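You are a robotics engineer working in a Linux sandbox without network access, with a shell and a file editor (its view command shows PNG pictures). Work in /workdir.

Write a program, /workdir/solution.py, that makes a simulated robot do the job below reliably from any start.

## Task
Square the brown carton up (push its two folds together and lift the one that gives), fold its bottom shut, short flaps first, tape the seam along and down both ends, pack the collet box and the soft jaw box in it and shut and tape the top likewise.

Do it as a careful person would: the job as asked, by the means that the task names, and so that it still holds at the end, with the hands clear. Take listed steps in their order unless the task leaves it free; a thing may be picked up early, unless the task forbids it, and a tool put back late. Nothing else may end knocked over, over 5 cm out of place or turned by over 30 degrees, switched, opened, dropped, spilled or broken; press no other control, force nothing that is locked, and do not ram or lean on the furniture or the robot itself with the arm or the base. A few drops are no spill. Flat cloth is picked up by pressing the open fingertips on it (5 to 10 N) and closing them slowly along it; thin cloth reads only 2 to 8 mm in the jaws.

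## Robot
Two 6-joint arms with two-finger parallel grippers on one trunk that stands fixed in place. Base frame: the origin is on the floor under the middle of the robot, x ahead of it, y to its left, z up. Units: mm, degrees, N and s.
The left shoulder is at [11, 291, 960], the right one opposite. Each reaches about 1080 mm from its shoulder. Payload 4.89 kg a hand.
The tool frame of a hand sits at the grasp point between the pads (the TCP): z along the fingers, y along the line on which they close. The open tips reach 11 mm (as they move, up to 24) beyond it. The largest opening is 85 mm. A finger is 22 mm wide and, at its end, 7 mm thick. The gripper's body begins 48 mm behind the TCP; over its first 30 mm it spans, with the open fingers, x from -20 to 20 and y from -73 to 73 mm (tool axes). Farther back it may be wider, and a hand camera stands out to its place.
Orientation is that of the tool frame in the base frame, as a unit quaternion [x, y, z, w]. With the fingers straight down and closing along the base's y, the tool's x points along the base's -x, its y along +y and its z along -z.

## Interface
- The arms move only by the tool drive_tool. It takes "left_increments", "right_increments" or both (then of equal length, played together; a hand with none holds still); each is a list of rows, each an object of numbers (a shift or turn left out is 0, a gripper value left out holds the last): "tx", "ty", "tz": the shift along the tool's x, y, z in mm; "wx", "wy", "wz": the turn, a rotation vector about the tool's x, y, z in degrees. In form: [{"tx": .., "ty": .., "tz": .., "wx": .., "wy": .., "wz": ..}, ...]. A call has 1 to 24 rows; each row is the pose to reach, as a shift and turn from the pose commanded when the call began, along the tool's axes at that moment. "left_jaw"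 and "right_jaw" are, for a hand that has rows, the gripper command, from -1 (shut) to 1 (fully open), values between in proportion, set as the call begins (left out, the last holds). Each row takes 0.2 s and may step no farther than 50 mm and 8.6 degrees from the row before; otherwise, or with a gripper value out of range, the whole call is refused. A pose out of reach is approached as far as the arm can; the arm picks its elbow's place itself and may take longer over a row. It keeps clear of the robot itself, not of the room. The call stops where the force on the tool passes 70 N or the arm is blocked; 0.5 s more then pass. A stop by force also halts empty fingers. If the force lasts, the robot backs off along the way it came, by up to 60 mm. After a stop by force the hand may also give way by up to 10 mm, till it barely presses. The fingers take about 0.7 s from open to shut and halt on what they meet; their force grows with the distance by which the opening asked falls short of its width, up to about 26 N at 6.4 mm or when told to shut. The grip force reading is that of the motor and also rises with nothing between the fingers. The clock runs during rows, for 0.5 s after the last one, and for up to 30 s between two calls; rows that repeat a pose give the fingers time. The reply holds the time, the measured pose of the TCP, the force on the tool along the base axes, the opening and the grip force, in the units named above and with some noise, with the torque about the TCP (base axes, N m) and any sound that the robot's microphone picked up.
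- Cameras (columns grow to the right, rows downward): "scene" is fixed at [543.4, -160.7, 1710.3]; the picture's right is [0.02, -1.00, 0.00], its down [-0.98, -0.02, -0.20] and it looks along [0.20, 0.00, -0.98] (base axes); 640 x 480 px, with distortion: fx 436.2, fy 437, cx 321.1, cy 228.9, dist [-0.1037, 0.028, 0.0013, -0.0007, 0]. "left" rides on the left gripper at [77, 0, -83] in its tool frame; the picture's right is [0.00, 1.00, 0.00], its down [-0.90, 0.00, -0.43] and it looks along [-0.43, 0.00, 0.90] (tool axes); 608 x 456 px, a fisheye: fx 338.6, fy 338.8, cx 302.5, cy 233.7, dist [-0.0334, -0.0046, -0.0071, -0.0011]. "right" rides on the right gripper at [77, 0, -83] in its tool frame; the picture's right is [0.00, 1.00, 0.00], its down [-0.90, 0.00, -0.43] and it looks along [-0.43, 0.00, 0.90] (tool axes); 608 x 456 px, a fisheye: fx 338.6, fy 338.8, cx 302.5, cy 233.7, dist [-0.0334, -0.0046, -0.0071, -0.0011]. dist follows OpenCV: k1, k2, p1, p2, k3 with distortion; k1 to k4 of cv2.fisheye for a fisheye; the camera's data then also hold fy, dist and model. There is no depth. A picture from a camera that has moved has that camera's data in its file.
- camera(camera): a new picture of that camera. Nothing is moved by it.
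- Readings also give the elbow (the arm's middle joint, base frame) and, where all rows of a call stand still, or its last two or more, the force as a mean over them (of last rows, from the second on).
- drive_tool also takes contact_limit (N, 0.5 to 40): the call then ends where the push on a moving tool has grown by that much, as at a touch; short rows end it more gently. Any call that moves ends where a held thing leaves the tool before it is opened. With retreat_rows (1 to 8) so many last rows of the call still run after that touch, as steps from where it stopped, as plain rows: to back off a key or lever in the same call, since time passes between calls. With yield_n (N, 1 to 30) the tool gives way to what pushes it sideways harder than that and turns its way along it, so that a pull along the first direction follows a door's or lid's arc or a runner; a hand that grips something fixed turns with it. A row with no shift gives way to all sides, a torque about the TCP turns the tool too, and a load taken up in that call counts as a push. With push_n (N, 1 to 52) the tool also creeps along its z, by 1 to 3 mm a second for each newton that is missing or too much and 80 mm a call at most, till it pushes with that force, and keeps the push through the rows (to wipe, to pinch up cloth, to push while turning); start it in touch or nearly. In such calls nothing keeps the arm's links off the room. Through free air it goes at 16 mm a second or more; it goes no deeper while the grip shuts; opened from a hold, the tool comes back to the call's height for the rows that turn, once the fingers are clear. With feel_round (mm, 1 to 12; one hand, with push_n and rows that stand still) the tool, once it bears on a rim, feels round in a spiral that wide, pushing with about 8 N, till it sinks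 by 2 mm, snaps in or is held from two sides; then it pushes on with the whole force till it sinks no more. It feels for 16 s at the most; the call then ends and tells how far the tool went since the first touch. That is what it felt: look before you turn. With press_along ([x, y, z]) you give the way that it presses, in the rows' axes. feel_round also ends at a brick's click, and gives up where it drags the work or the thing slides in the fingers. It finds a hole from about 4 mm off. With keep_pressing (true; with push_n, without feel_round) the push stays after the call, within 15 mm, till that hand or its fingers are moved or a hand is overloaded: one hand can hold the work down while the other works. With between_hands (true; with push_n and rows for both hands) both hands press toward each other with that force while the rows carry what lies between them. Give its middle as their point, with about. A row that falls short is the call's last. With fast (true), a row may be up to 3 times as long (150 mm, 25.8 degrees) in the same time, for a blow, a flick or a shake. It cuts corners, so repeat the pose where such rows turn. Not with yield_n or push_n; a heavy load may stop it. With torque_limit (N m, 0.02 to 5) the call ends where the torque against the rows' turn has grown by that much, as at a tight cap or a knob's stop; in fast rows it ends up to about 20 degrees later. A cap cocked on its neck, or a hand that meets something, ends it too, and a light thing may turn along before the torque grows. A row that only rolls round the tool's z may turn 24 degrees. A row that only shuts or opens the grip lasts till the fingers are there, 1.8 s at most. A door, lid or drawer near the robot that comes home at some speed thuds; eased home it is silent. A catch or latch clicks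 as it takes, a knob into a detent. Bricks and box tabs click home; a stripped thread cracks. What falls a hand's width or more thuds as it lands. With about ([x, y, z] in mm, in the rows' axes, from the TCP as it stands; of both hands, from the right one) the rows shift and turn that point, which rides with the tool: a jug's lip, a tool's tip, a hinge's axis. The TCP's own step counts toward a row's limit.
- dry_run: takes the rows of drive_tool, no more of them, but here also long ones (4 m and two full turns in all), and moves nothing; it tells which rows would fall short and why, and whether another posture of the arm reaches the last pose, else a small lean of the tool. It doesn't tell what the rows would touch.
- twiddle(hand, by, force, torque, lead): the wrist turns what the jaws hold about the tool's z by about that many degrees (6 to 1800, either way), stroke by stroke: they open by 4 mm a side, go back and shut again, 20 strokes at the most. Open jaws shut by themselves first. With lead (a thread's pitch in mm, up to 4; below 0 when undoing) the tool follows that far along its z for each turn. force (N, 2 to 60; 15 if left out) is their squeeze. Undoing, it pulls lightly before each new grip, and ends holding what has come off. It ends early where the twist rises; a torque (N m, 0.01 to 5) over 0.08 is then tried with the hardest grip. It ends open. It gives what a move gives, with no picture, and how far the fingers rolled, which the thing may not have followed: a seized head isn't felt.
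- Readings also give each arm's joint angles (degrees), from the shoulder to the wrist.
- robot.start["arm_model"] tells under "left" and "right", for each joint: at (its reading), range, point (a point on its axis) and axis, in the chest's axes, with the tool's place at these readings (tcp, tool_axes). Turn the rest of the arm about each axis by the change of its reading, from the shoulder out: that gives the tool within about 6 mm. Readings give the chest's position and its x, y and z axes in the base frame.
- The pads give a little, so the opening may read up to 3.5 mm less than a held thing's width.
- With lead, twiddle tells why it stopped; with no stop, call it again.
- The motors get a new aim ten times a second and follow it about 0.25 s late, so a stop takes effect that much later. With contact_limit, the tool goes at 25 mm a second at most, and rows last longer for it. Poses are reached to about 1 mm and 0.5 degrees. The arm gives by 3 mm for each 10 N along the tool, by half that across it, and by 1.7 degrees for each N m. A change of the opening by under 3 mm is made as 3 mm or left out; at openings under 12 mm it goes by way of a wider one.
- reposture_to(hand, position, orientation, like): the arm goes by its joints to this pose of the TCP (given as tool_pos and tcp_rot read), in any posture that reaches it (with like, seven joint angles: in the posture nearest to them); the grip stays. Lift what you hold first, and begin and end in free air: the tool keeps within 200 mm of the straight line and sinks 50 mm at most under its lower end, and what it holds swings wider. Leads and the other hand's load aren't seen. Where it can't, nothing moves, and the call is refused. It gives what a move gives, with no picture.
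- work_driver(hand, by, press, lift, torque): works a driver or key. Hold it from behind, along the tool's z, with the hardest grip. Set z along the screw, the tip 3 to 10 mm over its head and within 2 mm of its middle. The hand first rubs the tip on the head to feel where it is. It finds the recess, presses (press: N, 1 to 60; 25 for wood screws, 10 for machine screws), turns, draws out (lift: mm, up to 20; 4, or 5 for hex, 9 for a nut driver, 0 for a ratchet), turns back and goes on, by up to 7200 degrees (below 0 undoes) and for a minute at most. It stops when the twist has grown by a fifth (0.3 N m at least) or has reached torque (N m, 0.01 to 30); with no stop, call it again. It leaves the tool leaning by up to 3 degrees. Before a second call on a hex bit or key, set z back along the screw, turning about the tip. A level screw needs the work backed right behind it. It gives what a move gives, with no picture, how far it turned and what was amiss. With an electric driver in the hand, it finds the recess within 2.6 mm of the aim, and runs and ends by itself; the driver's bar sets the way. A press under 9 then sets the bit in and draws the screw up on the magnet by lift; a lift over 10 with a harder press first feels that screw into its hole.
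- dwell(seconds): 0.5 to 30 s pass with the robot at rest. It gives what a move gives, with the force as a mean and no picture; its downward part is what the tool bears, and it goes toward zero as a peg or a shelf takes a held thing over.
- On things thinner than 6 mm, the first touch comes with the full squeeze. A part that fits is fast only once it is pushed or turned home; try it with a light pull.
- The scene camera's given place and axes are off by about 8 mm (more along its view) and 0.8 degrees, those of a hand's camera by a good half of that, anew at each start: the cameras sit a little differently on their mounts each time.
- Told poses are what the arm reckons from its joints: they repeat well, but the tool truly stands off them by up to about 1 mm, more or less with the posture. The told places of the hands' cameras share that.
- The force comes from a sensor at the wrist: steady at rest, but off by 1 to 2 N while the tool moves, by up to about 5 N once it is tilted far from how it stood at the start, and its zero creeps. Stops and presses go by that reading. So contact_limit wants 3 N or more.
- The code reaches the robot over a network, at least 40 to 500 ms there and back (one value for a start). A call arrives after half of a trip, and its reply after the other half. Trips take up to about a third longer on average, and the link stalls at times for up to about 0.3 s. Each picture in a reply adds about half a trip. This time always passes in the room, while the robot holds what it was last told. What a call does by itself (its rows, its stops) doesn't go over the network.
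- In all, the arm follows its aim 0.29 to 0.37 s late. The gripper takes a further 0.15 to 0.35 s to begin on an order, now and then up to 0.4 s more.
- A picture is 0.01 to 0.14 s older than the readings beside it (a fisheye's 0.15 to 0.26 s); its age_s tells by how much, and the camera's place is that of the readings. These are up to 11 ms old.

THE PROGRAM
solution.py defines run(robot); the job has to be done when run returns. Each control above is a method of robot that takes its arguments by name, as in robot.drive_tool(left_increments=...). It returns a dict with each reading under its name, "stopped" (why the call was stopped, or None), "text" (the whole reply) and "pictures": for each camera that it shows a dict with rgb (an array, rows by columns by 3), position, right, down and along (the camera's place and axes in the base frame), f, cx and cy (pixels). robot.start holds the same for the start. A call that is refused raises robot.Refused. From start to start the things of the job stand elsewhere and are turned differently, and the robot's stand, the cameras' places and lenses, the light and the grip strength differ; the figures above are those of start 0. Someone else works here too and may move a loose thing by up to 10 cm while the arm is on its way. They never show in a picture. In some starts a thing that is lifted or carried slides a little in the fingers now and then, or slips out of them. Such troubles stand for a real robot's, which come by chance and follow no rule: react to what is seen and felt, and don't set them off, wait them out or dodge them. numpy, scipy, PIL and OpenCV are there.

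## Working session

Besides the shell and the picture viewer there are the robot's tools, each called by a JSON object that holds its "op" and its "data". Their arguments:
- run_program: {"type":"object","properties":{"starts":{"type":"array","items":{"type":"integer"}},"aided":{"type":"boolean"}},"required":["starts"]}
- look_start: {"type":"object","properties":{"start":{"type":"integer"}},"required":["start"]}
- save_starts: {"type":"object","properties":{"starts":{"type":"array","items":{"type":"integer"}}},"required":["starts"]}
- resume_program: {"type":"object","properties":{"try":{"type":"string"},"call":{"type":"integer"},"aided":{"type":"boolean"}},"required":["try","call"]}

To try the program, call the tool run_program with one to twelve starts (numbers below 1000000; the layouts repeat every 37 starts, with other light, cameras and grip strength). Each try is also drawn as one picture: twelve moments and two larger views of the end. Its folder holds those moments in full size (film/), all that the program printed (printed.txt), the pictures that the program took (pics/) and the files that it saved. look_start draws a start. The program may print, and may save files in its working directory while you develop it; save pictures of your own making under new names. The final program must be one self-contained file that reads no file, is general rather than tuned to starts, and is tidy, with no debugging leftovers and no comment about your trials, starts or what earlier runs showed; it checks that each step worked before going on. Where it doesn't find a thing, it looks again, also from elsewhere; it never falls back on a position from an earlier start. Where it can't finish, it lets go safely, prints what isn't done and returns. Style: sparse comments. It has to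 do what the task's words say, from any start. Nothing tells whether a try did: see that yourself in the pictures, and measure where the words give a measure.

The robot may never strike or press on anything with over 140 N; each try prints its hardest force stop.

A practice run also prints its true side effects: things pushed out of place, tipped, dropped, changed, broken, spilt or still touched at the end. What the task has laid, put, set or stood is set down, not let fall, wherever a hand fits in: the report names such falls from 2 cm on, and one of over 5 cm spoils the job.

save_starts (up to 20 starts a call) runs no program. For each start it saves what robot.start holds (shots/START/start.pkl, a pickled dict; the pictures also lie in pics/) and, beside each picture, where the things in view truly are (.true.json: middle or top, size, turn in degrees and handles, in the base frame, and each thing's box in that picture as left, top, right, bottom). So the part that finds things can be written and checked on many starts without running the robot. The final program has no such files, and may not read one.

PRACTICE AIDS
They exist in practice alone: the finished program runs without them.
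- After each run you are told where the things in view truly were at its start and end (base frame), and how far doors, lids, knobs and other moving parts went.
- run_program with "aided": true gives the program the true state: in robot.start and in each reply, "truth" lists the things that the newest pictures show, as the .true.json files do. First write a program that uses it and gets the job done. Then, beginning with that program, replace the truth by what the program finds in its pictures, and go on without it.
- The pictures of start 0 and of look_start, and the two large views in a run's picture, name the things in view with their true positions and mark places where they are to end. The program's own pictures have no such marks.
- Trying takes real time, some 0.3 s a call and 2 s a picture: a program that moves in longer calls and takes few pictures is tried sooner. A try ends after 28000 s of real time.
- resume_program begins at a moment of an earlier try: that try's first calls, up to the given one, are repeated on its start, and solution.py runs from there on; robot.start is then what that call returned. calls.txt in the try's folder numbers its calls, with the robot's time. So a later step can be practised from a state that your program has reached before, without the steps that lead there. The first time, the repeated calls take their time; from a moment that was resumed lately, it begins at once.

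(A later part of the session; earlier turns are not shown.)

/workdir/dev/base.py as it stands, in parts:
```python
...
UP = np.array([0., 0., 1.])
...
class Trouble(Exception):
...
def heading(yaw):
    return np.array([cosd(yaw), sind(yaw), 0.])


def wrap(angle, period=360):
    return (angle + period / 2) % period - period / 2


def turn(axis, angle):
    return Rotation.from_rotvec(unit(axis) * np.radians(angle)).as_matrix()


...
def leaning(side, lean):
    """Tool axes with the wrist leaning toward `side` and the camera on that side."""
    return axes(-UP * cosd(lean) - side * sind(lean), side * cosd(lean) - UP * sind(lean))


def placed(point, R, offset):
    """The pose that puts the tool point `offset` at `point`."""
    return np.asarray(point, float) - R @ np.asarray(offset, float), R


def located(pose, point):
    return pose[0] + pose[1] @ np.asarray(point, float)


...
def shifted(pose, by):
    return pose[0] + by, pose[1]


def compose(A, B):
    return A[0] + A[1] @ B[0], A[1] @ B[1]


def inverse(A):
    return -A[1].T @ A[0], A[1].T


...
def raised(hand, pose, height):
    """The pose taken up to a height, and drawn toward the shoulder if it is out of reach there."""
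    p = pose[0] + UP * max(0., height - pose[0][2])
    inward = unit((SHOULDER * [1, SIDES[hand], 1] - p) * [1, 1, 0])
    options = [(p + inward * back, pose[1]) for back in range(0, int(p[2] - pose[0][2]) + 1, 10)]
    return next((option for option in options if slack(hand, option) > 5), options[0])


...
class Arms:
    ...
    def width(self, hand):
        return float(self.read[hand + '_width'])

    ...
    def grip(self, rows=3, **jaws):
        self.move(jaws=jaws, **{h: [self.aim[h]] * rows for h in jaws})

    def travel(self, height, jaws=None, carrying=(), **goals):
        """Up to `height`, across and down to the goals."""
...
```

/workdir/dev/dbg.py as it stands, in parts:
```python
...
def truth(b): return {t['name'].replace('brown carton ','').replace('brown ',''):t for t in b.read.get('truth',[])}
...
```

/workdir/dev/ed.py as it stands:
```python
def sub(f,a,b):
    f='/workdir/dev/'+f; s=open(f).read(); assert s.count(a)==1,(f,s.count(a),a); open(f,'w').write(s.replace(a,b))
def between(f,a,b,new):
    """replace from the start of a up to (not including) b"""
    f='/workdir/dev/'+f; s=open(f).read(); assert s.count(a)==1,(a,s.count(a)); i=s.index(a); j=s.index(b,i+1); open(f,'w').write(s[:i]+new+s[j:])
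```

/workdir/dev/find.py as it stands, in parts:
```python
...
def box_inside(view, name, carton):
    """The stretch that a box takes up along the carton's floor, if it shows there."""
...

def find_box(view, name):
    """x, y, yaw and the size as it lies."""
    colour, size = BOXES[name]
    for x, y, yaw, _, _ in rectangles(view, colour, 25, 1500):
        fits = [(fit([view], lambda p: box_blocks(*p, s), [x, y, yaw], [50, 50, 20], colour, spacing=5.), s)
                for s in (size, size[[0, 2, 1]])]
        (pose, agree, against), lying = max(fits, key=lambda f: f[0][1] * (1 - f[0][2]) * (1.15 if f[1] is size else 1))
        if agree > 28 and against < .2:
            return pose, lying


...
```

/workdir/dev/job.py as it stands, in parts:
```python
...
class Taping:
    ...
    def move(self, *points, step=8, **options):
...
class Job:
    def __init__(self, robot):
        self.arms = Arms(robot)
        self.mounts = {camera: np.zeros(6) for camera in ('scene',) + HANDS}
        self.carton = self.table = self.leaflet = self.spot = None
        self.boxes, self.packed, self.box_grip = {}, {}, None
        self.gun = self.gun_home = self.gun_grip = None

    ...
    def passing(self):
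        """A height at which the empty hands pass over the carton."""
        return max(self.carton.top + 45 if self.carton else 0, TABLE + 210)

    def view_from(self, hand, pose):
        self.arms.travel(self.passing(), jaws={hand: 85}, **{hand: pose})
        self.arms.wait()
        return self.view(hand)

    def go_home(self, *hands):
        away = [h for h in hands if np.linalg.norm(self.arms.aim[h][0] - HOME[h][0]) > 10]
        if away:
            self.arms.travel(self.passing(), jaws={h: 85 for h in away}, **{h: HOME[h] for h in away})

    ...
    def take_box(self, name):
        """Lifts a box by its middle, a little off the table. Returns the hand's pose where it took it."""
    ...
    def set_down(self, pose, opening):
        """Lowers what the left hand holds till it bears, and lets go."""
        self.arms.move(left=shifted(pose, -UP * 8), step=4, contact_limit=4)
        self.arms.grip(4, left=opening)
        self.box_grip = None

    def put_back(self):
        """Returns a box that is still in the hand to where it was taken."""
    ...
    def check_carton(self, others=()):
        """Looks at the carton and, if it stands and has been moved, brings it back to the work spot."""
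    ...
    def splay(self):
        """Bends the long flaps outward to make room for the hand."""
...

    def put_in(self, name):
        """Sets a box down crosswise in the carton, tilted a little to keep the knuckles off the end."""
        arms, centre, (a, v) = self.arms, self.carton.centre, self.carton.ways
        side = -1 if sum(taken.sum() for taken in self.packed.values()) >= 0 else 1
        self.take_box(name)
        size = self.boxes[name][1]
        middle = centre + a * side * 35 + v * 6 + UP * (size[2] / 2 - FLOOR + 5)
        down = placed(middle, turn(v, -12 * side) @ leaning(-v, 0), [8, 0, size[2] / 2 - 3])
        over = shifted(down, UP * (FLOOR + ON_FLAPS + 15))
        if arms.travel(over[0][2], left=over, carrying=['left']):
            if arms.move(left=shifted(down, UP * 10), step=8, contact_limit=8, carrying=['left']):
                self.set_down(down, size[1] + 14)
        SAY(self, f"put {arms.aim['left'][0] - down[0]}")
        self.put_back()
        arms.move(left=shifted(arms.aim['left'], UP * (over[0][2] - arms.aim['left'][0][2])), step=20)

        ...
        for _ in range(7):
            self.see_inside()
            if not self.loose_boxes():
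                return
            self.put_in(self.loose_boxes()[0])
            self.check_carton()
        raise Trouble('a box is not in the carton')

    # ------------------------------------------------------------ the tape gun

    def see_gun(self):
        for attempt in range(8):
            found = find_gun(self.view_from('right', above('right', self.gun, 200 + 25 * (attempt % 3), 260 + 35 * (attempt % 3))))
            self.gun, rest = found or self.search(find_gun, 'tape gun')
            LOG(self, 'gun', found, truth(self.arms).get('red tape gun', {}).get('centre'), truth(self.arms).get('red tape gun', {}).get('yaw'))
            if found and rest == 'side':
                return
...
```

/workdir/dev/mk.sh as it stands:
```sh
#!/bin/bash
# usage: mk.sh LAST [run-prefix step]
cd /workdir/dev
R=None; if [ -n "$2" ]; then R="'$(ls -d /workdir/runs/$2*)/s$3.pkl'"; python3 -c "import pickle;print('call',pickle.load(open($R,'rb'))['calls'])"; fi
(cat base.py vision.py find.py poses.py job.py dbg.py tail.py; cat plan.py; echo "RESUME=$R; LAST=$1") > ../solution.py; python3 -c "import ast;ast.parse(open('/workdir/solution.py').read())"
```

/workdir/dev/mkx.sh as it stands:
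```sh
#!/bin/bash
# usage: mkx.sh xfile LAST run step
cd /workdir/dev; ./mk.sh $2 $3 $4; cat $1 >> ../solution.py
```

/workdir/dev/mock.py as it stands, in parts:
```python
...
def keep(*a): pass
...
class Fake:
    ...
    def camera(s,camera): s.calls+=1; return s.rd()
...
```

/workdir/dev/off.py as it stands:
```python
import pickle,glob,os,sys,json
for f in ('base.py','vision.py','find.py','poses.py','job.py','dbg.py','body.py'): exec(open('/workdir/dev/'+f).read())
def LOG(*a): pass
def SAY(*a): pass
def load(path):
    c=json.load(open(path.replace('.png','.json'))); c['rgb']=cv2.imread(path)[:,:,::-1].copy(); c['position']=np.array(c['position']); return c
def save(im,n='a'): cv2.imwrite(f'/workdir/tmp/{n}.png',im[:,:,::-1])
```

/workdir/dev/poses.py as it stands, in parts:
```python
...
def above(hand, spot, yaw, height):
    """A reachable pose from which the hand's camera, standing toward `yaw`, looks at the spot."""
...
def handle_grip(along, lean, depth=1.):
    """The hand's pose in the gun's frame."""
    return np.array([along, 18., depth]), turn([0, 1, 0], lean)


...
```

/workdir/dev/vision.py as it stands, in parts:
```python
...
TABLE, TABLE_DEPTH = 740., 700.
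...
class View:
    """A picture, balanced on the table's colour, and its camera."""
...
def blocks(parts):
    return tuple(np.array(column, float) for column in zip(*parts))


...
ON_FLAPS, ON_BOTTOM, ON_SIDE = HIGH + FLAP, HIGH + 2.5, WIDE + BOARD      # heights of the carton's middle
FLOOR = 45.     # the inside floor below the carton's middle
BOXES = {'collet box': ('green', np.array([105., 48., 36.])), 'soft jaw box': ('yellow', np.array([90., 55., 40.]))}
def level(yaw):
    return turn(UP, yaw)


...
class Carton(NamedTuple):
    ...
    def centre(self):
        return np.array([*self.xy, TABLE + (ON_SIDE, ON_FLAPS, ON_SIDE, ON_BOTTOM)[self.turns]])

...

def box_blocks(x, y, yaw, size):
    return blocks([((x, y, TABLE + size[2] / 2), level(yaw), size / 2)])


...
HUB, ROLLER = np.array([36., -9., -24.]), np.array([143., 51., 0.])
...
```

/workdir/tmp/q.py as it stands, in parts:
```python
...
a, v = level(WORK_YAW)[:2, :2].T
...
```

View /workdir/tmp/a.png

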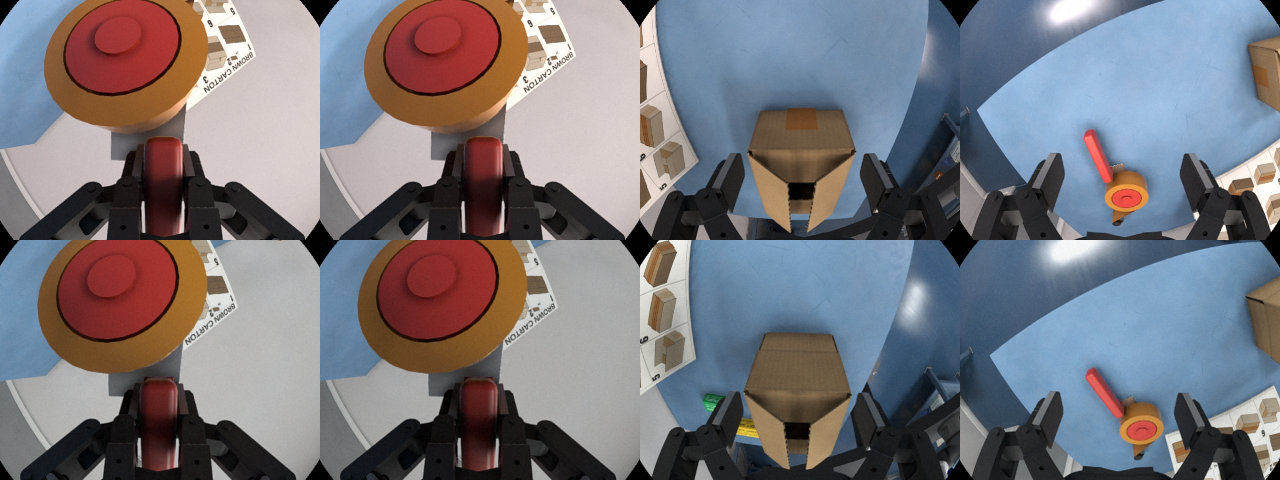

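```bash
cd /workdir; python3 - <<'EOF'
import glob,os
for d,pic in (('055_start302',479),('055_start309',300),('055_start300',430)):
    L=[l.split() for l in open(f'runs/{d}/calls.txt')]
    cams=[i for i,l in enumerate(L) if l[3]=='camera']
    P=sorted(int(os.path.basename(f).split('_')[0]) for f in glob.glob(f'runs/{d}/pics/*.png')); P=[p for p in P if p]
    i=cams[P.index(pic)]
    print(d,' | '.join(f"{L[k][0]} {L[k][3][:3]} {float(L[k][1])-float(L[k-1][1]):.1f}" for k in range(i-4,i+12)))
EOF
```

```text
055_start302 421 dri 2.3 | 422 dri 1.5 | 423 dwe 1.1 | 424 dri 2.7 | 425 cam 0.2 | 426 dri 4.2 | 427 dri 1.5 | 428 dri 1.5 | 429 dri 0.9 | 430 dri 5.7 | 431 dri 2.2 | 432 dri 2.5 | 433 dri 3.1 | 434 dri 1.3 | 435 dri 5.7 | 436 dri 5.5
055_start309 252 dri 2.2 | 253 dri 1.6 | 254 dwe 1.1 | 255 dri 2.9 | 256 cam 0.1 | 257 dri 4.4 | 258 dri 2.0 | 259 dri 1.6 | 260 dri 1.0 | 261 dri 5.9 | 262 dri 2.0 | 263 dri 2.6 | 264 dri 2.9 | 265 dri 1.4 | 266 dri 5.6 | 267 dri 5.7
055_start300 374 dri 2.4 | 375 dri 1.5 | 376 dwe 1.2 | 377 dri 2.7 | 378 cam 0.1 | 379 dri 6.2 | 380 cam 0.1 | 381 dwe 1.4 | 382 dri 2.1 | 383 dri 1.4 | 384 dri 0.9 | 385 dri 1.7 | 386 dri 5.7 | 387 dri 3.8 | 388 dri 1.7 | 389 dri 5.4
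```

```bash
cd /workdir; cat > solution.py <<'EOF'
def run(robot):
    print(robot.start['text'])
    for c in ('scene','left','right'): robot.camera(camera=c)
EOF
```

```text
(no output)
```

{"op": "resume_program", "data": {"try": "055_start309", "call": 257, "aided": true}}

```text
start 309: the program ran to its end; ended at 632 s after 3 calls; force stops 0; side effects: spares carton back bottom is still touched; spares carton front bottom is still touched; carton gun is still touched; picture: runs/056_start309/film.png
truly, at the start (base frame, mm): brown carton middle [691.0, -124.0, 742.0], turned 39.0 degrees; collet box middle [744.0, 165.0, 758.0], turned -31.0 degrees; brown carton inside top [719.0, -159.0, 813.0], turned 39.0 degrees; soft jaw box middle [643.0, 61.0, 760.0], turned 19.0 degrees; brown carton left wall middle [668.0, -143.0, 748.0], turned to 2.0 degrees (shut 90.0, open 0.0); brown carton left bottom flap middle [720.0, -207.0, 748.0], turned to 0.0 degrees (shut 90.0, open 0.0); brown carton left top flap middle [616.0, -79.0, 748.0], turned to 0.0 degrees (shut 90.0, open 0.0); brown carton front bottom flap middle [745.0, -191.0, 742.0], turned to 0.0 degrees (shut 90.0, open 0.0); brown carton back top flap middle [746.0, 31.0, 751.0], turned to 0.0 degrees (shut 90.0, open 0.0); brown carton front top flap middle [637.0, -57.0, 742.0], turned to 0.0 degrees (shut 90.0, open 0.0); brown carton back wall middle [800.0, -36.0, 751.0], turned to 178.0 degrees (shut 90.0, open 0.0); brown carton back bottom flap middle [854.0, -103.0, 751.0], turned to 0.0 degrees (shut 90.0, open 0.0)
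truly, at the end (base frame, mm): brown carton middle [650.0, -89.0, 861.0], turned -37.0 degrees; collet box middle [737.0, 233.0, 758.0], turned 45.0 degrees; brown carton inside top [693.0, -32.0, 906.0], turned -37.0 degrees; soft jaw box middle [609.0, 254.0, 760.0], turned -135.0 degrees; brown carton left bottom flap middle [642.0, 6.0, 908.0], turned to 90.0 degrees (shut 90.0, open 0.0); brown carton front bottom flap middle [671.0, -61.0, 917.0], turned to 82.0 degrees (shut 90.0, open 0.0); brown carton back bottom flap middle [718.0, -6.0, 917.0], turned to 82.1 degrees (shut 90.0, open 0.0); brown carton left wall middle [614.0, 28.0, 861.0], turned to 88.4 degrees (shut 90.0, open 0.0); brown carton back wall middle [740.0, 22.0, 861.0], turned to 91.6 degrees (shut 90.0, open 0.0); brown carton right bottom flap middle [748.0, -73.0, 908.0], turned to 89.7 degrees (shut 90.0, open 0.0); brown carton left top flap middle [614.0, 28.0, 779.0], turned to 0.0 degrees (shut 90.0, open 0.0); red tape gun middle [878.0, -178.0, 847.0], turned 139.0 degrees; brown carton right wall middle [776.0, -95.0, 861.0], turned to 88.4 degrees (shut 90.0, open 0.0); brown carton front top flap middle [650.0, -89.0, 775.0], turned to 0.5 degrees (shut 90.0, open 0.0); brown carton right top flap middle [775.0, -95.0, 779.0], turned to 1.8 degrees (shut 90.0, open 0.0); leaflet middle [1083.0, 52.0, 873.0], turned -53.0 degrees
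truly, parts that move: brown carton left wall turns from 90 (shut) to 0 (open) degrees: 2 at the start, 2 to 135 on the way, 88.4 at the end; brown carton left bottom flap turns from 90 (shut) to 0 (open) degrees: 0 at the start, 0 to 150.4 on the way, 90 at the end; brown carton left top flap turns from 90 (shut) to 0 (open) degrees: 0 at the start, 0 to 0 on the way, 0 at the end; brown carton front bottom flap turns from 90 (shut) to 0 (open) degrees: 0 at the start, 0 to 88.1 on the way, 82 at the end; brown carton back top flap turns from 90 (shut) to 0 (open) degrees: 0 at the start, -0.3 to 1.3 on the way, 0.8 at the end; brown carton front top flap turns from 90 (shut) to 0 (open) degrees: 0 at the start, -0.1 to 0.9 on the way, 0.5 at the end; brown carton back wall turns from 90 (shut) to 0 (open) degrees: 178 at the start, 45 to 178 on the way, 91.6 at the end; brown carton back bottom flap turns from 90 (shut) to 0 (open) degrees: 0 at the start, 0 to 87.8 on the way, 82.1 at the end
clock: 631.6
left_tool_pos: [645.3, 3.1, 939.0]
left_tcp_rot: [0.316, 0.923, -0.071, 0.209]
left_force: [-1.0, -1.7, 6.3]
left_wrist_torque: [0.17, -0.07, 0.13]
left_width: 63.2
left_gripper_force: 1.2
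left_joint angles: [22.6, 26.3, 0.0, 98.8, 149.9, 83.7, -13.8]
left_elbow: [230.9, 341.0, 1341.0]
right_tool_pos: [929.1, -226.2, 982.6]
right_tcp_rot: [-0.164, 0.795, 0.495, 0.309]
right_force: [0.3, -2.4, -0.9]
right_wrist_torque: [-0.62, -0.06, 0.04]
right_width: 25.6
right_gripper_force: 28.2
right_joint angles: [-11.3, 54.3, 0.0, 64.8, 143.8, 20.5, -17.4]
right_elbow: [399.9, -481.0, 1208.0]
right joints allow a turn about the tool's z of: [190.0, -150.0]
chest position: [0.1, 0.0, 960.2]
chest axes: [[1.0, 0.0001, 0.0], [-0.0001, 1.0, -0.0001], [0.0, 0.0001, 1.0]]
stopped in row 12 (right hand): the force on the tool changed by as much as was asked; the commanded pose now lies on the row's line, as far along as the tool got
```

{"op": "resume_program", "data": {"try": "055_start302", "call": 426, "aided": true}}

```text
start 302: the program ran to its end; ended at 997 s after 3 calls; force stops 0; side effects: spares carton back top is still touched; spares carton front top is still touched; carton gun is still touched; picture: runs/057_start302/film.png
truly, at the start (base frame, mm): brown carton middle [794.0, -87.0, 742.0], turned -50.0 degrees; collet box middle [530.0, -38.0, 758.0], turned -154.0 degrees; brown carton inside top [760.0, -116.0, 813.0], turned -50.0 degrees; soft jaw box middle [647.0, 30.0, 760.0], turned -108.0 degrees; brown carton back bottom flap middle [818.0, -250.0, 751.0], turned to 0.0 degrees (shut 90.0, open 0.0); brown carton front bottom flap middle [728.0, -143.0, 742.0], turned to 0.0 degrees (shut 90.0, open 0.0); brown carton right bottom flap middle [840.0, -270.0, 744.0], turned to -0.0 degrees (shut 90.0, open 0.0); brown carton left bottom flap middle [711.0, -117.0, 748.0], turned to 0.0 degrees (shut 90.0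, open 0.0); brown carton back wall middle [884.0, -194.0, 751.0], turned to 178.0 degrees (shut 90.0, open 0.0); brown carton left wall middle [774.0, -64.0, 748.0], turned to 2.0 degrees (shut 90.0, open 0.0)
truly, at the end (base frame, mm): brown carton middle [732.0, 1.0, 792.0], turned -46.0 degrees; brown carton left top flap middle [636.0, -2.0, 840.0], turned to 89.4 degrees (shut 90.0, open 0.0); brown carton front top flap middle [706.0, -23.0, 848.0], turned to 81.9 degrees (shut 90.0, open 0.0); brown carton back top flap middle [658.0, -78.0, 848.0], turned to 82.6 degrees (shut 90.0, open 0.0); brown carton left wall middle [611.0, 22.0, 792.0], turned to 88.0 degrees (shut 90.0, open 0.0); brown carton back wall middle [632.0, -102.0, 792.0], turned to 92.0 degrees (shut 90.0, open 0.0); brown carton right top flap middle [728.0, -98.0, 839.0], turned to 89.4 degrees (shut 90.0, open 0.0); red tape gun middle [860.0, -217.0, 833.0], turned 138.0 degrees; brown carton right wall middle [753.0, -123.0, 792.0], turned to 88.0 degrees (shut 90.0, open 0.0); leaflet middle [1047.0, 93.0, 873.0], turned -44.0 degrees
truly, parts that move: brown carton back bottom flap turns from 90 (shut) to 0 (open) degrees: 0 at the start, 0 to 90.3 on the way, 90 at the end; brown carton front bottom flap turns from 90 (shut) to 0 (open) degrees: 0 at the start, 0 to 90.3 on the way, 90 at the end; brown carton right bottom flap turns from 90 (shut) to 0 (open) degrees: -0 at the start, -0 to 149.4 on the way, 89.7 at the end; brown carton left bottom flap turns from 90 (shut) to 0 (open) degrees: 0 at the start, 0 to 150.5 on the way, 89.7 at the end; brown carton back wall turns from 90 (shut) to 0 (open) degrees: 178 at the start, 45 to 178 on the way, 92 at the end;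 brown carton left wall turns from 90 (shut) to 0 (open) degrees: 2 at the start, 2 to 135 on the way, 88 at the end; brown carton left top flap turns from 90 (shut) to 0 (open) degrees: 0 at the start, 0 to 117.5 on the way, 89.4 at the end; brown carton front top flap turns from 90 (shut) to 0 (open) degrees: 0 at the start, -50.4 to 87.1 on the way, 81.9 at the end
clock: 995.8
left_tool_pos: [638.4, -6.4, 870.4]
left_tcp_rot: [0.371, 0.903, -0.08, 0.202]
left_force: [-3.1, 1.7, 6.9]
left_wrist_torque: [0.1, -0.06, 0.02]
left_width: 64.0
left_gripper_force: 2.3
left_joint angles: [22.6, 32.2, 0.0, 101.3, 157.1, 81.0, -20.3]
left_elbow: [265.8, 326.9, 1319.8]
right_tool_pos: [915.4, -272.4, 956.6]
right_tcp_rot: [-0.144, 0.815, 0.463, 0.316]
right_force: [1.9, -4.4, -6.4]
right_wrist_torque: [0.13, -0.44, 0.43]
right_width: 22.8
right_gripper_force: 20.1
right_joint angles: [-14.4, 51.8, 0.0, 71.6, 146.7, 23.9, -19.1]
right_elbow: [385.0, -496.1, 1223.0]
right joints allow a turn about the tool's z of: [190.0, -150.0]
chest position: [-0.1, -0.0, 960.0]
chest axes: [[1.0, 0.0, 0.0001], [0.0, 1.0, 0.0], [-0.0001, 0.0, 1.0]]
heard: rip
stopped in row 11 (right hand): the force on the tool changed by as much as was asked; the commanded pose now lies on the row's line, as far along as the tool got
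```

```bash
cd /workdir; python3 - <<'EOF'
exec(open('/workdir/dev/off.py').read())
rows=[]
for d in ('056_start309','057_start302'):
    fs=sorted(glob.glob(f'runs/{d}/pics/*.png'))[-3:]; print(fs)
    rows.append(np.hstack([cv2.resize(cv2.imread(f),(480,360)) for f in fs]))
cv2.imwrite('tmp/a.png',np.vstack(rows))
for p,q,c,yaw,top in (([929.1,-226.2,982.6],[-0.164,0.795,0.495,0.309],[695,-33.5],-37,913),([915.4,-272.4,956.6],[-0.144,0.815,0.463,0.316],[682,-50.5],-46,843)):
    hand=(np.array(p),Rotation.from_quat(q).as_matrix())
    for lean in (25,35):
        gun=compose(hand,inverse(handle_grip(-43,lean)))
        print(lean,(located(gun,ROLLER)-[*c,top])@level(yaw),(located(gun,HUB*[1,1,0])-[*c,top])@level(yaw),gun[1][:,0]@level(yaw)*100)
EOF
```

```text
['runs/056_start309/pics/303_scene.png', 'runs/056_start309/pics/304_left.png', 'runs/056_start309/pics/305_right.png']
['runs/057_start302/pics/482_scene.png', 'runs/057_start302/pics/483_left.png', 'runs/057_start302/pics/484_right.png']
25 [151.3 -12.4 -43. ] [268.3 -14.3  -6.4] [-68.6   0.5 -72.7]
35 [153.7  19.9 -41.5] [269.3  -0.5  -5.8] [-67.2  17.8 -71.9]
25 [174.3  -5.   -3. ] [289.8   5.7  36.9] [-66.1  -9.3 -74.5]
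35 [173.8  27.4  -3. ] [289.5  19.5  36.8] [-66.3   8.1 -74.4]
```

View /workdir/tmp/a.png

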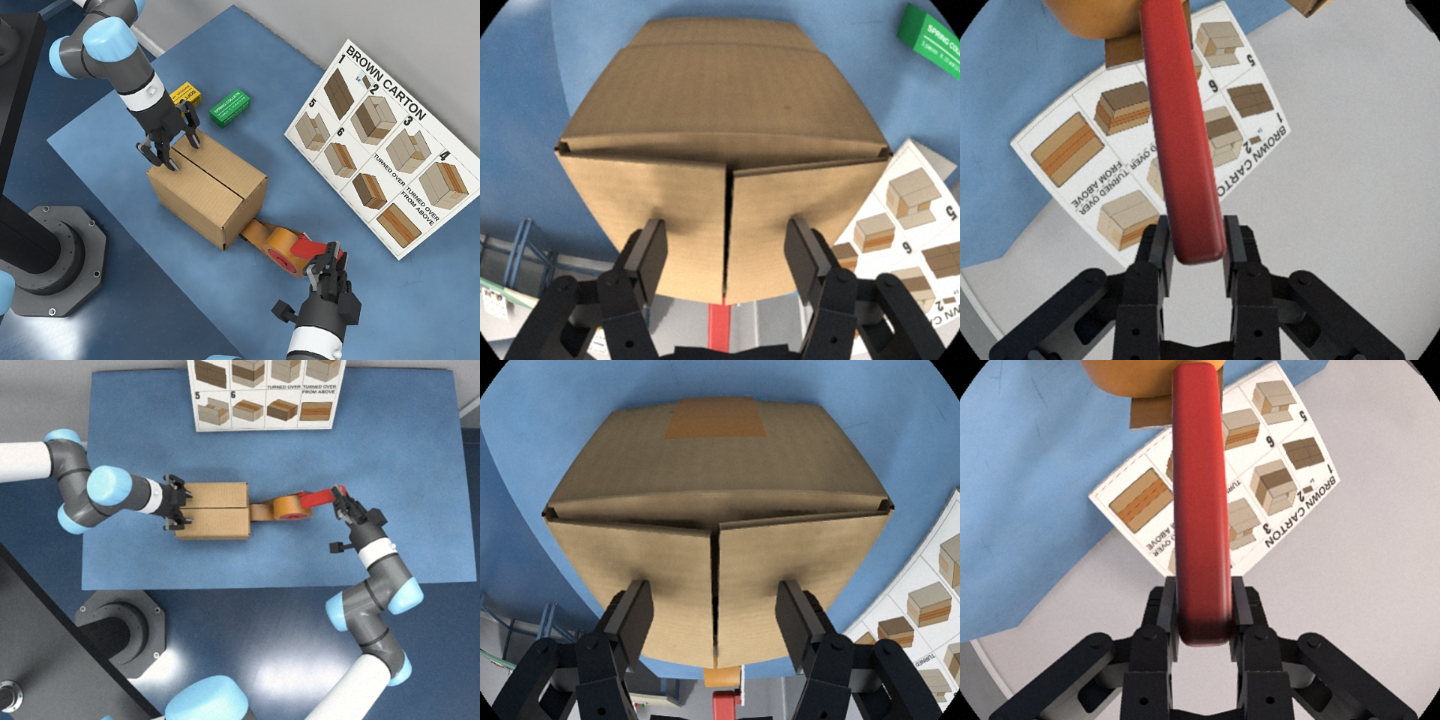

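```bash
cd /workdir; cp dev/final_055.py solution.py; python3 - <<'EOF'
import glob
for f in sorted(glob.glob('runs/04[35]*/log.txt')+glob.glob('runs/05[123]*/log.txt')):
    step='';prev=''
    out=[]
    for l in open(f):
        if l.startswith('=='): step=l.split()[2]
        if 'thud' in l or 'TROUBLE' in l or ('left the tool' in l or 'a held thing' in l) and step in('make_room','pack'):
            out.append(f'   {step}: {l.strip()[:110]} <- {prev.strip()[:22]}')
        if not l.startswith('  STOP') and not l.startswith('  MSG'): prev=l
    if out and not f.startswith('runs/052'): print(f.split('/')[1]); print('\n'.join(out[:5]))
EOF
```

```text
043_start100
   make_room: STOP t 143.4 stopped in row 13 (left hand): the held thing left the tool; the comma <- took 48.1 t140 L [ 0.6
   make_room: STOP t 144.9 stopped in row 3 (left hand): the held thing left the tool; the comman <- took 48.1 t140 L [ 0.6
   fold_top: TROUBLE t933 n375 a hand met something on its way down <- carton t924 n373 3 [ 6
   fold_top: TROUBLE t1002 n401 a hand met something on its way down <- carton t994 n399 3 [ 6
   fold_top: TROUBLE t1072 n427 a hand met something on its way down <- carton t1064 n425 3 [ 
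043_start103
   turn_over: MSG t 602.6 heard thud <- pinched t595 L [-14.1 
   tape: MSG t 1121.0 heard thud <- gun t1103 n410 [1055.3
   tape: TROUBLE t1154 n427 the tape gun could not be taken <- gun t1132 n420 [1069.2
043_start60
   stand_up: TROUBLE t180 n87 a move was stopped <- carton t170 n85 0 [671
   stand_up: TROUBLE t204 n97 a move was stopped <- carton t195 n95 0 [671
   stand_up: TROUBLE t230 n107 a move was stopped <- carton t220 n105 0 [67
045_start137
   tape: TROUBLE t1031 n441 the tape gun slipped out <- carton t1031 n441 3 [ 
   tape: TROUBLE t1076 n459 the right arm fell short <- gun t1073 n458 [ 964.3
   tape: TROUBLE t1104 n471 the right arm fell short <- gun t1101 n470 [ 963. 
045_start202
   make_room: STOP t 82.0 stopped in row 19 (left hand): the held thing left the tool; the comma <- took 48.0 t78 L [-0.2 
045_start203
   square: TROUBLE t196 n102 the flat carton does not come to the work spot <- dragged 759.6 t195 L [
   square: TROUBLE t228 n115 a move was stopped <- squeezed t222 L [-36.1
   tape: MSG t 556.7 heard thud <- [220.  45. 128.] [220.
   pack: STOP t 793.1 stopped in row 4 (left hand): the held thing left the tool; the comman <- soft jaw box t778 n355
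   tape: TROUBLE t979 n431 the right arm fell short <- gun t977 n430 [1080.7 
045_start207
   square: TROUBLE t165 n78 a move was stopped <- squeezed t159 L [-41.1
045_start209
   make_room: TROUBLE t88 n40 the soft jaw box is not seen from near <- soft jaw box t84 n38 N
   make_room: TROUBLE t124 n59 the soft jaw box is not seen from near <- soft jaw box t120 n57 
   make_room: TROUBLE t159 n78 the soft jaw box is not seen from near <- soft jaw box t155 n76 
045_start212
   pack: TROUBLE t731 n293 the soft jaw box is not seen from near <- soft jaw box t728 n291
   pack: TROUBLE t784 n319 the soft jaw box is not seen from near <- soft jaw box t780 n317
   pack: TROUBLE t837 n345 the soft jaw box is not seen from near <- soft jaw box t833 n343
045_start97
   make_room: TROUBLE t121 n52 the collet box could not be taken <- collet box t112 n49 (a
   make_room: TROUBLE t188 n80 the collet box could not be taken <- collet box t179 n77 (a
   make_room: TROUBLE t255 n108 the collet box could not be taken <- collet box t247 n105 (
051_start226
   make_room: STOP t 105.2 stopped in row 8 (left hand): the held thing left the tool; the comman <- took 48.0 t98 L [-0.1 
   pack: STOP t 626.1 stopped in row 3 (left hand): the held thing left the tool; the comman <- took 48.0 t625 L [-0.8
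   pack: TROUBLE t628 n289 a move was stopped <- put [-141.3  318.   13
051_start227
   fold_bottom: TROUBLE t446 n174 the right arm fell short <- carton t440 n173 1 [75
   fold_bottom: TROUBLE t499 n196 the right arm fell short <- parked t490 n194 soft 
   fold_bottom: TROUBLE t522 n204 the right arm fell short <- TROUBLE t499 n196 the 
051_start228
   pack: STOP t 716.2 stopped in row 14 (left hand): the held thing left the tool; the comma <- took 48.0 t713 L [-0.3
   pack: MSG t 716.2 heard thud <- took 48.0 t713 L [-0.3
051_start230
   turn_over: TROUBLE t732 n297 the carton does not stand as it should <- carton t732 n297 3 [66
051_start233
   turn_over: TROUBLE t547 n211 the carton is not as it should be <- carton t536 n209 1 [ 6
053_start237
   make_room: STOP t 83.0 stopped in row 20 (left hand): the held thing left the tool; the comma <- took 54.9 t78 L [ 0.1 
   tape: TROUBLE t1050 n432 the tape gun is not seen lying on its side <- gun t1050 n432 (array(
   tape: TROUBLE t1106 n460 the tape gun is not seen lying on its side <- gun t1106 n460 (array(
   tape: TROUBLE t1161 n488 the tape gun is not seen lying on its side <- gun t1161 n488 (array(
   tape: TROUBLE t1213 n516 the tape gun is not seen lying on its side <- gun t1213 n516 (array(
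053_start240
   pack: STOP t 693.6 stopped in row 4 (right hand): the held thing left the tool; the comma <- carried t691 L [-8.3 1
   pack: STOP t 781.6 stopped in row 4 (right hand): the held thing left the tool; the comma <- carried t779 L [-14.2 
   tape: TROUBLE t1338 n554 the right arm fell short <- carton t1338 n554 3 [6
053_start250
   fold_bottom: TROUBLE t898 n350 the flaps do not fold <- carton t898 n350 1 [69
   fold_bottom: TROUBLE t1332 n527 the flaps do not fold <- carton t1332 n527 1 [6
   fold_bottom: TROUBLE t1765 n702 the flaps do not fold <- carton t1765 n702 1 [6
   fold_bottom: TROUBLE t2192 n877 the flaps do not fold <- carton t2192 n877 1 [6
   fold_bottom: TROUBLE t2636 n1052 the flaps do not fold <- carton t2636 n1052 1 [
053_start256
   make_room: STOP t 110.3 stopped in row 7 (left hand): the held thing left the tool; the comman <- took 48.1 t108 L [-0.1
   pack: STOP t 834.6 stopped in row 3 (right hand): the held thing left the tool; the comma <- carried t832 L [-15.6 
   pack: STOP t 877.6 stopped in row 4 (left hand): the held thing left the tool; the comman <- soft jaw box t862 n372
```

```bash
cd /workdir; grep -A14 "== 7" runs/051_start228/log.txt | cut -c1-200; grep -A12 "heard thud" runs/051_start228/log.txt | cut -c1-200; cat > dev/x10.py <<'EOF'

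_put_in=Job.put_in
def put_in(self,name):
    if not HEIGHTS: return _put_in(self,name)
    h=HEIGHTS.pop(0)
    arms, centre, (a, v) = self.arms, self.carton.centre, self.carton.ways
    side = -1 if sum(taken.sum() for taken in self.packed.values()) >= 0 else 1
    self.take_box(name)
    size = self.boxes[name][1]
    middle = centre + a * side * 35 + v * 6 + UP * (size[2] / 2 - FLOOR + 5)
    down = placed(middle, turn(v, -12 * side) @ leaning(-v, 0), [8, 0, size[2] / 2 - 3])
    over = shifted(down, UP * (FLOOR + ON_FLAPS + 15))
    arms.travel(over[0][2], left=over, carrying=['left'])
    arms.move(left=shifted(down, UP * h), step=8)
    arms.grip(6,left=size[1]+8); self.box_grip=None
    arms.move(left=over, step=20)
Job.put_in=put_in
HEIGHTS=[170,100]
EOF
cd dev; ./mkx.sh x10.py 8 051_start222 7
```

```text
== 7 pack call 271
  bent True t666 L [ 0.7 -6.7  0.9] R [-0.5  5.7  1.4] btf=-48 ftf=-42 c=[741, 14, 792] y=-45 t=90
carton t678 n281 3 [692.6 -35.9 -44.2  92.4 -28.8  -5.1 -20.6   4.8] 90 0.04 | true [691.5 -38. ] btf=-26 ftf=-22 c=[741, 14, 792] y=-45 t=90
inside t692 n286 {} 
collet box t696 n289 (array([419.9,  20.1,  45.3]), array([105.,  48.,  36.])) [419.0, 21.0, 758.0] 
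  took 48.0 t713 L [-0.3 -0.8 -3. ] R [ 0.3  0.1 -1.2] btf=-26 ftf=-22 c=[741, 14, 792] y=-45 t=90
  STOP t 716.2 stopped in row 14 (left hand): the held thing left the tool; the comma
  MSG t 716.2 heard thud
  put [-180.8   11.5  180.3] t716 L [-0.4 -1.1 -0.6] R [ 0.8  0.5 -0.9] btf=-26 ftf=-22 c=[741, 14, 792] y=-45 t=90
carton t726 n301 3 [692.  -36.5 -44.4  93.4 -27.7  -7.2 -21.9   4.1] 89 0.04 | true [691.5 -38. ] btf=-26 ftf=-22 c=[741, 14, 792] y=-45 t=90
inside t740 n306 {} 
collet box t745 n309 (array([476.5,  18.1,  88.8]), array([105.,  48.,  36.])) [476.0, 18.0, 758.0] 
  took 48.0 t755 L [-0.7 -0.6 -3.1] R [ 0.4  0.6 -1.4] btf=-26 ftf=-22 c=[741, 14, 792] y=-45 t=90
  put [ 0.2  0.1 -4.4] t770 L [-0.5 -1.2 -0.3] R [ 0.6  0.6 -1.3] btf=-26 ftf=-22 c=[741, 14, 792] y=-45 t=90
carton t782 n323 3 [691.8 -36.3 -44.5  93.8 -27.9  -8.6 -21.7   5.2] 89 0.06 | true [691.5 -38. ] btf=-26 ftf=-22 c=[741, 14, 792] y=-45 t=90
  MSG t 716.2 heard thud
  put [-180.8   11.5  180.3] t716 L [-0.4 -1.1 -0.6] R [ 0.8  0.5 -0.9] btf=-26 ftf=-22 c=[741, 14, 792] y=-45 t=90
carton t726 n301 3 [692.  -36.5 -44.4  93.4 -27.7  -7.2 -21.9   4.1] 89 0.04 | true [691.5 -38. ] btf=-26 ftf=-22 c=[741, 14, 792] y=-45 t=90
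inside t740 n306 {} 
collet box t745 n309 (array([476.5,  18.1,  88.8]), array([105.,  48.,  36.])) [476.0, 18.0, 758.0] 
  took 48.0 t755 L [-0.7 -0.6 -3.1] R [ 0.4  0.6 -1.4] btf=-26 ftf=-22 c=[741, 14, 792] y=-45 t=90
  put [ 0.2  0.1 -4.4] t770 L [-0.5 -1.2 -0.3] R [ 0.6  0.6 -1.3] btf=-26 ftf=-22 c=[741, 14, 792] y=-45 t=90
carton t782 n323 3 [691.8 -36.3 -44.5  93.8 -27.9  -8.6 -21.7   5.2] 89 0.06 | true [691.5 -38. ] btf=-26 ftf=-22 c=[741, 14, 792] y=-45 t=90
inside t796 n328 {'collet box': array([-60., -12.])} 
soft jaw box t800 n331 (array([652.5, 231.9,  45.1]), array([90., 55., 40.])) [652.0, 233.0, 760.0] 
  took 54.8 t816 L [-0.1 -1.  -4.6] R [ 0.4  0.2 -1.2] btf=-26 ftf=-22 c=[741, 14, 792] y=-45 t=90
  put [-0.3 -0.8  3.1] t837 L [ 1.3 -0.4  1.1] R [ 0.6  0.7 -1.1] btf=-26 ftf=-22 c=[741, 14, 792] y=-45 t=90
carton t848 n347 3 [692.  -35.9 -44.5  93.6 -28.   -7.8 -21.4   2.8] 85 0.07 | true [691.5 -38. ] btf=-26 ftf=-22 c=[741, 14, 792] y=-45 t=90
call 251
```

{"op": "resume_program", "data": {"try": "051_start222", "call": 251, "aided": true}}

```text
start 222: the program ran to its end; ended at 723 s after 59 calls; force stops 0; side effects: collet box was dropped, not set down; soft jaw box was dropped, not set down; collet box was let fall 18 cm into its place; soft jaw box was let fall 9 cm into its place; picture: runs/058_start222/film.png
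truly, at the start (base frame, mm): brown carton middle [745.0, -153.0, 742.0], turned -17.0 degrees; collet box middle [561.0, -58.0, 758.0], turned -160.0 degrees; brown carton inside top [732.0, -195.0, 813.0], turned -17.0 degrees; soft jaw box middle [651.0, 144.0, 760.0], turned 19.0 degrees; brown carton left bottom flap middle [692.0, -223.0, 748.0], turned to 0.0 degrees (shut 90.0, open 0.0); brown carton left top flap middle [740.0, -65.0, 748.0], turned to 0.0 degrees (shut 90.0, open 0.0); brown carton front bottom flap middle [719.0, -235.0, 742.0], turned to 0.0 degrees (shut 90.0, open 0.0); brown carton front top flap middle [770.0, -70.0, 742.0], turned to 0.0 degrees (shut 90.0, open 0.0); brown carton back bottom flap middle [853.0, -276.0, 751.0], turned to 0.0 degrees (shut 90.0, open 0.0); brown carton left wall middle [716.0, -144.0, 748.0], turned to 2.0 degrees (shut 90.0, open 0.0); brown carton back wall middle [878.0, -193.0, 751.0], turned to 178.0 degrees (shut 90.0, open 0.0); leaflet middle [995.0, 104.0, 873.0], turned -38.0 degrees; red tape gun middle [991.0, -352.0, 769.0], turned 50.0 degrees; brown carton back top flap middle [904.0, -111.0, 751.0], turned to 0.0 degrees (shut 90.0, open 0.0)
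truly, at the end (base frame, mm): brown carton middle [725.0, -19.0, 792.0], turned -45.0 degrees; collet box middle [651.0, -40.0, 765.0], turned -137.0 degrees; brown carton inside top [674.0, -69.0, 748.0], turned -45.0 degrees; soft jaw box middle [709.0, -93.0, 767.0], turned 45.0 degrees; brown carton back top flap middle [615.0, -135.0, 875.0], turned to -26.3 degrees (shut 90.0, open 0.0); brown carton left top flap middle [604.0, 1.0, 875.0], turned to 0.0 degrees (shut 90.0, open 0.0); brown carton right top flap middle [747.0, -143.0, 875.0], turned to -0.0 degrees (shut 90.0, open 0.0); brown carton front top flap middle [734.0, -9.0, 876.0], turned to -22.0 degrees (shut 90.0, open 0.0); brown carton back wall middle [627.0, -123.0, 792.0], turned to 92.3 degrees (shut 90.0, open 0.0); brown carton left wall middle [604.0, 1.0, 792.0], turned to 87.7 degrees (shut 90.0, open 0.0); brown carton right wall middle [747.0, -144.0, 792.0], turned to 87.7 degrees (shut 90.0, open 0.0); brown carton back bottom flap middle [652.0, -98.0, 742.0], turned to 90.0 degrees (shut 90.0, open 0.0); brown carton right bottom flap middle [721.0, -119.0, 745.0], turned to 89.7 degrees (shut 90.0, open 0.0); brown carton left bottom flap middle [630.0, -23.0, 745.0], turned to 89.7 degrees (shut 90.0, open 0.0); brown carton front bottom flap middle [699.0, -44.0, 742.0], turned to 90.0 degrees (shut 90.0, open 0.0); leaflet middle [995.0, 104.0, 873.0], turned -38.0 degrees
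truly, parts that move: brown carton left bottom flap turns from 90 (shut) to 0 (open) degrees: 0 at the start, 0 to 151.6 on the way, 89.7 at the end; brown carton left top flap turns from 90 (shut) to 0 (open) degrees: 0 at the start, 0 to 0 on the way, 0 at the end; brown carton front bottom flap turns from 90 (shut) to 0 (open) degrees: 0 at the start, 0 to 90.4 on the way, 90 at the end; brown carton front top flap turns from 90 (shut) to 0 (open) degrees: 0 at the start, -42 to 1.8 on the way, -22 at the end; brown carton back bottom flap turns from 90 (shut) to 0 (open) degrees: 0 at the start, 0 to 90.3 on the way, 90 at the end; brown carton left wall turns from 90 (shut) to 0 (open) degrees: 2 at the start, 2 to 135 on the way, 87.7 at the end; brown carton back wall turns from 90 (shut) to 0 (open) degrees: 178 at the start, 45 to 178 on the way, 92.3 at the end; brown carton back top flap turns from 90 (shut) to 0 (open) degrees: 0 at the start, -48.9 to 0.5 on the way, -26.3 at the end
all done
```

```bash
cd /workdir/dev; cat > /tmp/e.py <<'EOF'
exec(open('/workdir/dev/ed.py').read())
J='job.py'
sub('vision.py','''def box_blocks(x, y, yaw, size):
    return blocks([((x, y, TABLE + size[2] / 2), level(yaw), size / 2)])''','''def box_blocks(x, y, yaw, size, floor):
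    return blocks([((x, y, floor + size[2] / 2), level(yaw), size / 2)])''')
sub('find.py',"def find_box(view, name):","def find_box(view, name, floor=TABLE, ground='table'):")
sub('find.py',"box_blocks(*p, s), [x, y, yaw], [50, 50, 20], colour, spacing=5.), s)","box_blocks(*p, s, floor), [x, y, yaw], [50, 50, 20], colour, ground, spacing=5.), s)")
sub(J,"        self.boxes, self.packed, self.box_grip = {}, {}, None\n","        self.boxes, self.packed, self.seated, self.box_grip = {}, {}, set(), None\n")
between(J,"    def put_in(self, name):","    # ------------------------------------------------------------ the tape gun",'''    def at_box_inside(self, xy, yaw, size, rise):
        """The left hand at a box over the carton's floor, tilted a little to keep the knuckles off the end."""
        a, v = self.carton.ways
        tilt = np.clip((self.carton.xy - xy) @ a[:2] / 3, -18, 18)
        middle = [*xy, self.carton.centre[2] - FLOOR + size[2] / 2 + rise]
        return placed(middle, turn(v, tilt) @ leaning(heading(yaw), 0), [8, 0, size[2] / 2 - 3])

    def lower_into_place(self, name):
        """Sets the box in the hand down crosswise in the freer half of the carton."""
        arms, (a, v), size = self.arms, self.carton.ways, self.boxes[name][1]
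        side = -1 if sum(taken.sum() for other, taken in self.packed.items() if other != name) >= 0 else 1
        down = self.at_box_inside(self.carton.xy + (a * side * 35 + v * 6)[:2], self.carton.yaw - 90, size, 5)
        over = shifted(down, UP * (FLOOR + ON_FLAPS + 15))
        if arms.travel(over[0][2], left=over, carrying=['left']):
            if arms.move(left=shifted(down, UP * 10), step=8, contact_limit=8, carrying=['left']):
                self.set_down(down, size[1] + 14)
                self.seated.add(name)
        SAY(self, f"put {arms.aim['left'][0] - down[0]}")
        self.put_back()
        arms.move(left=raised('left', arms.aim['left'], over[0][2]), step=20)

    def retake_box(self, name, view):
        """Grips a box that fell into the carton, if it lies so that the fingers fit beside it."""
        arms, across = self.arms, self.carton.yaw - 90
        found = find_box(view, name, self.carton.centre[2] - FLOOR, 'card')
        LOG(self, 'fallen', name, found, truth(arms).get(name, {}).get('centre'))
        if not found or abs(wrap(found[0][2] - across, 180)) > 30:
            return False
        pose, size = self.boxes[name] = found
        grip = self.at_box_inside(pose[:2], across + wrap(pose[2] - across, 180), size, 3)
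        arms.travel(self.passing(), jaws={'left': size[1] + 18}, left=raised('left', grip, self.passing()))
        if arms.move(left=grip, step=8, contact_limit=6):
            arms.grip(5, left=0)
            self.box_grip = grip
            SAY(self, f"retook {arms.width('left')}")
            if abs(arms.width('left') - size[1]) < 8:
                return True
            self.set_down(grip, size[1] + 18)
        arms.move(left=raised('left', arms.aim['left'], self.passing()), step=20)
        return False

    def see_inside(self):
        self.go_home('right')
        view = self.view_from('left', above('left', self.carton.xy, self.carton.yaw - 90, 260))
        keep(self.arms, 'inside', view.data)
        stretches = {name: box_inside(view, name, self.carton) for name in BOXES}
        self.packed = {name: stretch for name, stretch in stretches.items() if stretch is not None}
        LOG(self, 'inside', self.packed)
        return view

    def pack(self):
        self.splay()
        for _ in range(8):
            view = self.see_inside()
            name = next((name for name in BOXES if name not in self.seated or name not in self.packed), None)
            if name is None:
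                return
            if name not in self.packed:
                self.take_box(name)
            elif not self.retake_box(name, view):
                print(f'The {name} fell into the carton and could not be set down again.')
                self.seated.add(name)
                continue
            self.lower_into_place(name)
            self.check_carton()
        raise Trouble('a box is not in the carton')

''')
EOF
python3 /tmp/e.py; grep -n "box_blocks" *.py ../tmp/*.py | grep -v "^job_"; cd ..; python3 - <<'EOF'
exec(open('/workdir/dev/off.py').read())
for run in ('058_start222','051_start223','051_start228','051_start231','053_start256'):
    st=pickle.load(open(f'/workdir/runs/{run}/s8.pkl','rb')); c=Carton(*st['carton'])
    for f in sorted(glob.glob(f'/workdir/runs/{run}/k*_inside.pkl'))[-2:]:
        k=pickle.load(open(f,'rb')); view=View('left',k['pic'],st['mounts']); T={t['name']:t for t in k['truth']}
        for n in BOXES:
            if box_inside(view,n,c) is not None:
                print(run,n,[find_box(view,n,c.centre[2]-FLOOR,g) for g in ('card',None)],T.get(n,{}).get('centre'),T.get(n,{}).get('yaw'))
EOF
```

```text
final_055.py:512:def box_blocks(x, y, yaw, size):
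final_055.py:616:        fits = [(fit([view], lambda p: box_blocks(*p, s), [x, y, yaw], [50, 50, 20], colour, spacing=5.), s)
find.py:81:        fits = [(fit([view], lambda p: box_blocks(*p, s, floor), [x, y, yaw], [50, 50, 20], colour, ground, spacing=5.), s)
vision.py:249:def box_blocks(x, y, yaw, size, floor):
058_start222 collet box [(array([652.3, -41.4,  42.8]), array([105.,  48.,  36.])), (array([656.7, -36.9,  43.5]), array([105.,  48.,  36.]))] [651.0, -40.0, 765.0] -137.0
058_start222 collet box [(array([652.3, -41.7,  42.4]), array([105.,  48.,  36.])), (array([656.7, -37.2,  43.2]), array([105.,  48.,  36.]))] [651.0, -40.0, 765.0] -137.0
058_start222 soft jaw box [(array([710.1, -93.2,  46.3]), array([90., 55., 40.])), None] [709.0, -93.0, 767.0] 45.0
051_start223 collet box [(array([605.2, -76.3,  44.5]), array([105.,  48.,  36.])), None] [604.0, -77.0, 765.0] 45.0
051_start223 collet box [(array([601.8, -73.2,  44.8]), array([105.,  48.,  36.])), None] [601.0, -74.0, 765.0] 45.0
051_start223 soft jaw box [(array([ 655.3, -131.9,   46.8]), array([90., 55., 40.])), None] [654.0, -133.0, 767.0] 45.0
051_start228 collet box [(array([670.8,  -5.9,  44.6]), array([105.,  48.,  36.])), (array([674.6,  -1.1,  45.6]), array([105.,  48.,  36.]))] [669.0, -5.0, 765.0] 46.0
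051_start228 collet box [(array([669.9,  -5.1,  44.7]), array([105.,  48.,  36.])), (array([673.9,  -0. ,  45.6]), array([105.,  48.,  36.]))] [668.0, -4.0, 765.0] 46.0
051_start228 soft jaw box [(array([724.2, -60.2,  46. ]), array([90., 55., 40.])), None] [722.0, -60.0, 767.0] -135.0
051_start231 collet box [(array([672.3,  -6.4,  43. ]), array([105.,  48.,  36.])), (array([677.6,  -1. ,  43.5]), array([105.,  48.,  36.]))] [671.0, -6.0, 765.0] -137.0
051_start231 collet box [(array([671.7,  -6.1,  43.3]), array([105.,  48.,  36.])), None] [670.0, -5.0, 765.0] -136.0
051_start231 soft jaw box [(array([727. , -62.8,  45.3]), array([90., 55., 40.])), None] [725.0, -63.0, 767.0] -136.0
053_start256 collet box [(array([667.5,  -9.6,  43.5]), array([105.,  48.,  36.])), None] [667.0, -10.0, 765.0] 44.0
053_start256 collet box [(array([665.4,  -7.5,  44.1]), array([105.,  48.,  36.])), None] [665.0, -8.0, 765.0] 45.0
053_start256 soft jaw box [(array([720.5, -64.9,  45.5]), array([90., 55., 40.])), None] [720.0, -66.0, 767.0] 44.0
```

```bash
cd /workdir/dev; cat > x10.py <<'EOF'

_lower=Job.lower_into_place
def lower(self,name):
    if not DROPS[name]: return _lower(self,name)
    h,du,dv,spin=DROPS[name].pop(0)
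    arms, (a, v), size = self.arms, self.carton.ways, self.boxes[name][1]
    side = -1 if sum(taken.sum() for other, taken in self.packed.items() if other != name) >= 0 else 1
    down = self.at_box_inside(self.carton.xy + (a * side * (35+du) + v * (6+dv))[:2], self.carton.yaw - 90+spin, size, 5)
    over = shifted(down, UP * (FLOOR + ON_FLAPS + 15))
    arms.travel(over[0][2], left=over, carrying=['left'])
    arms.move(left=shifted(down, UP * h), step=8)
    arms.grip(6,left=size[1]+8); self.box_grip=None
    arms.move(left=over, step=20); log('DROPPED',name,h,du,dv,spin)
Job.lower_into_place=lower
DROPS={'collet box':[(180,20,0,0),(180,-25,-10,18)],'soft jaw box':[(180,25,0,-10),(100,0,0,0)]}
EOF
./mkx.sh x10.py 8 051_start222 7
```

```text
call 251
```

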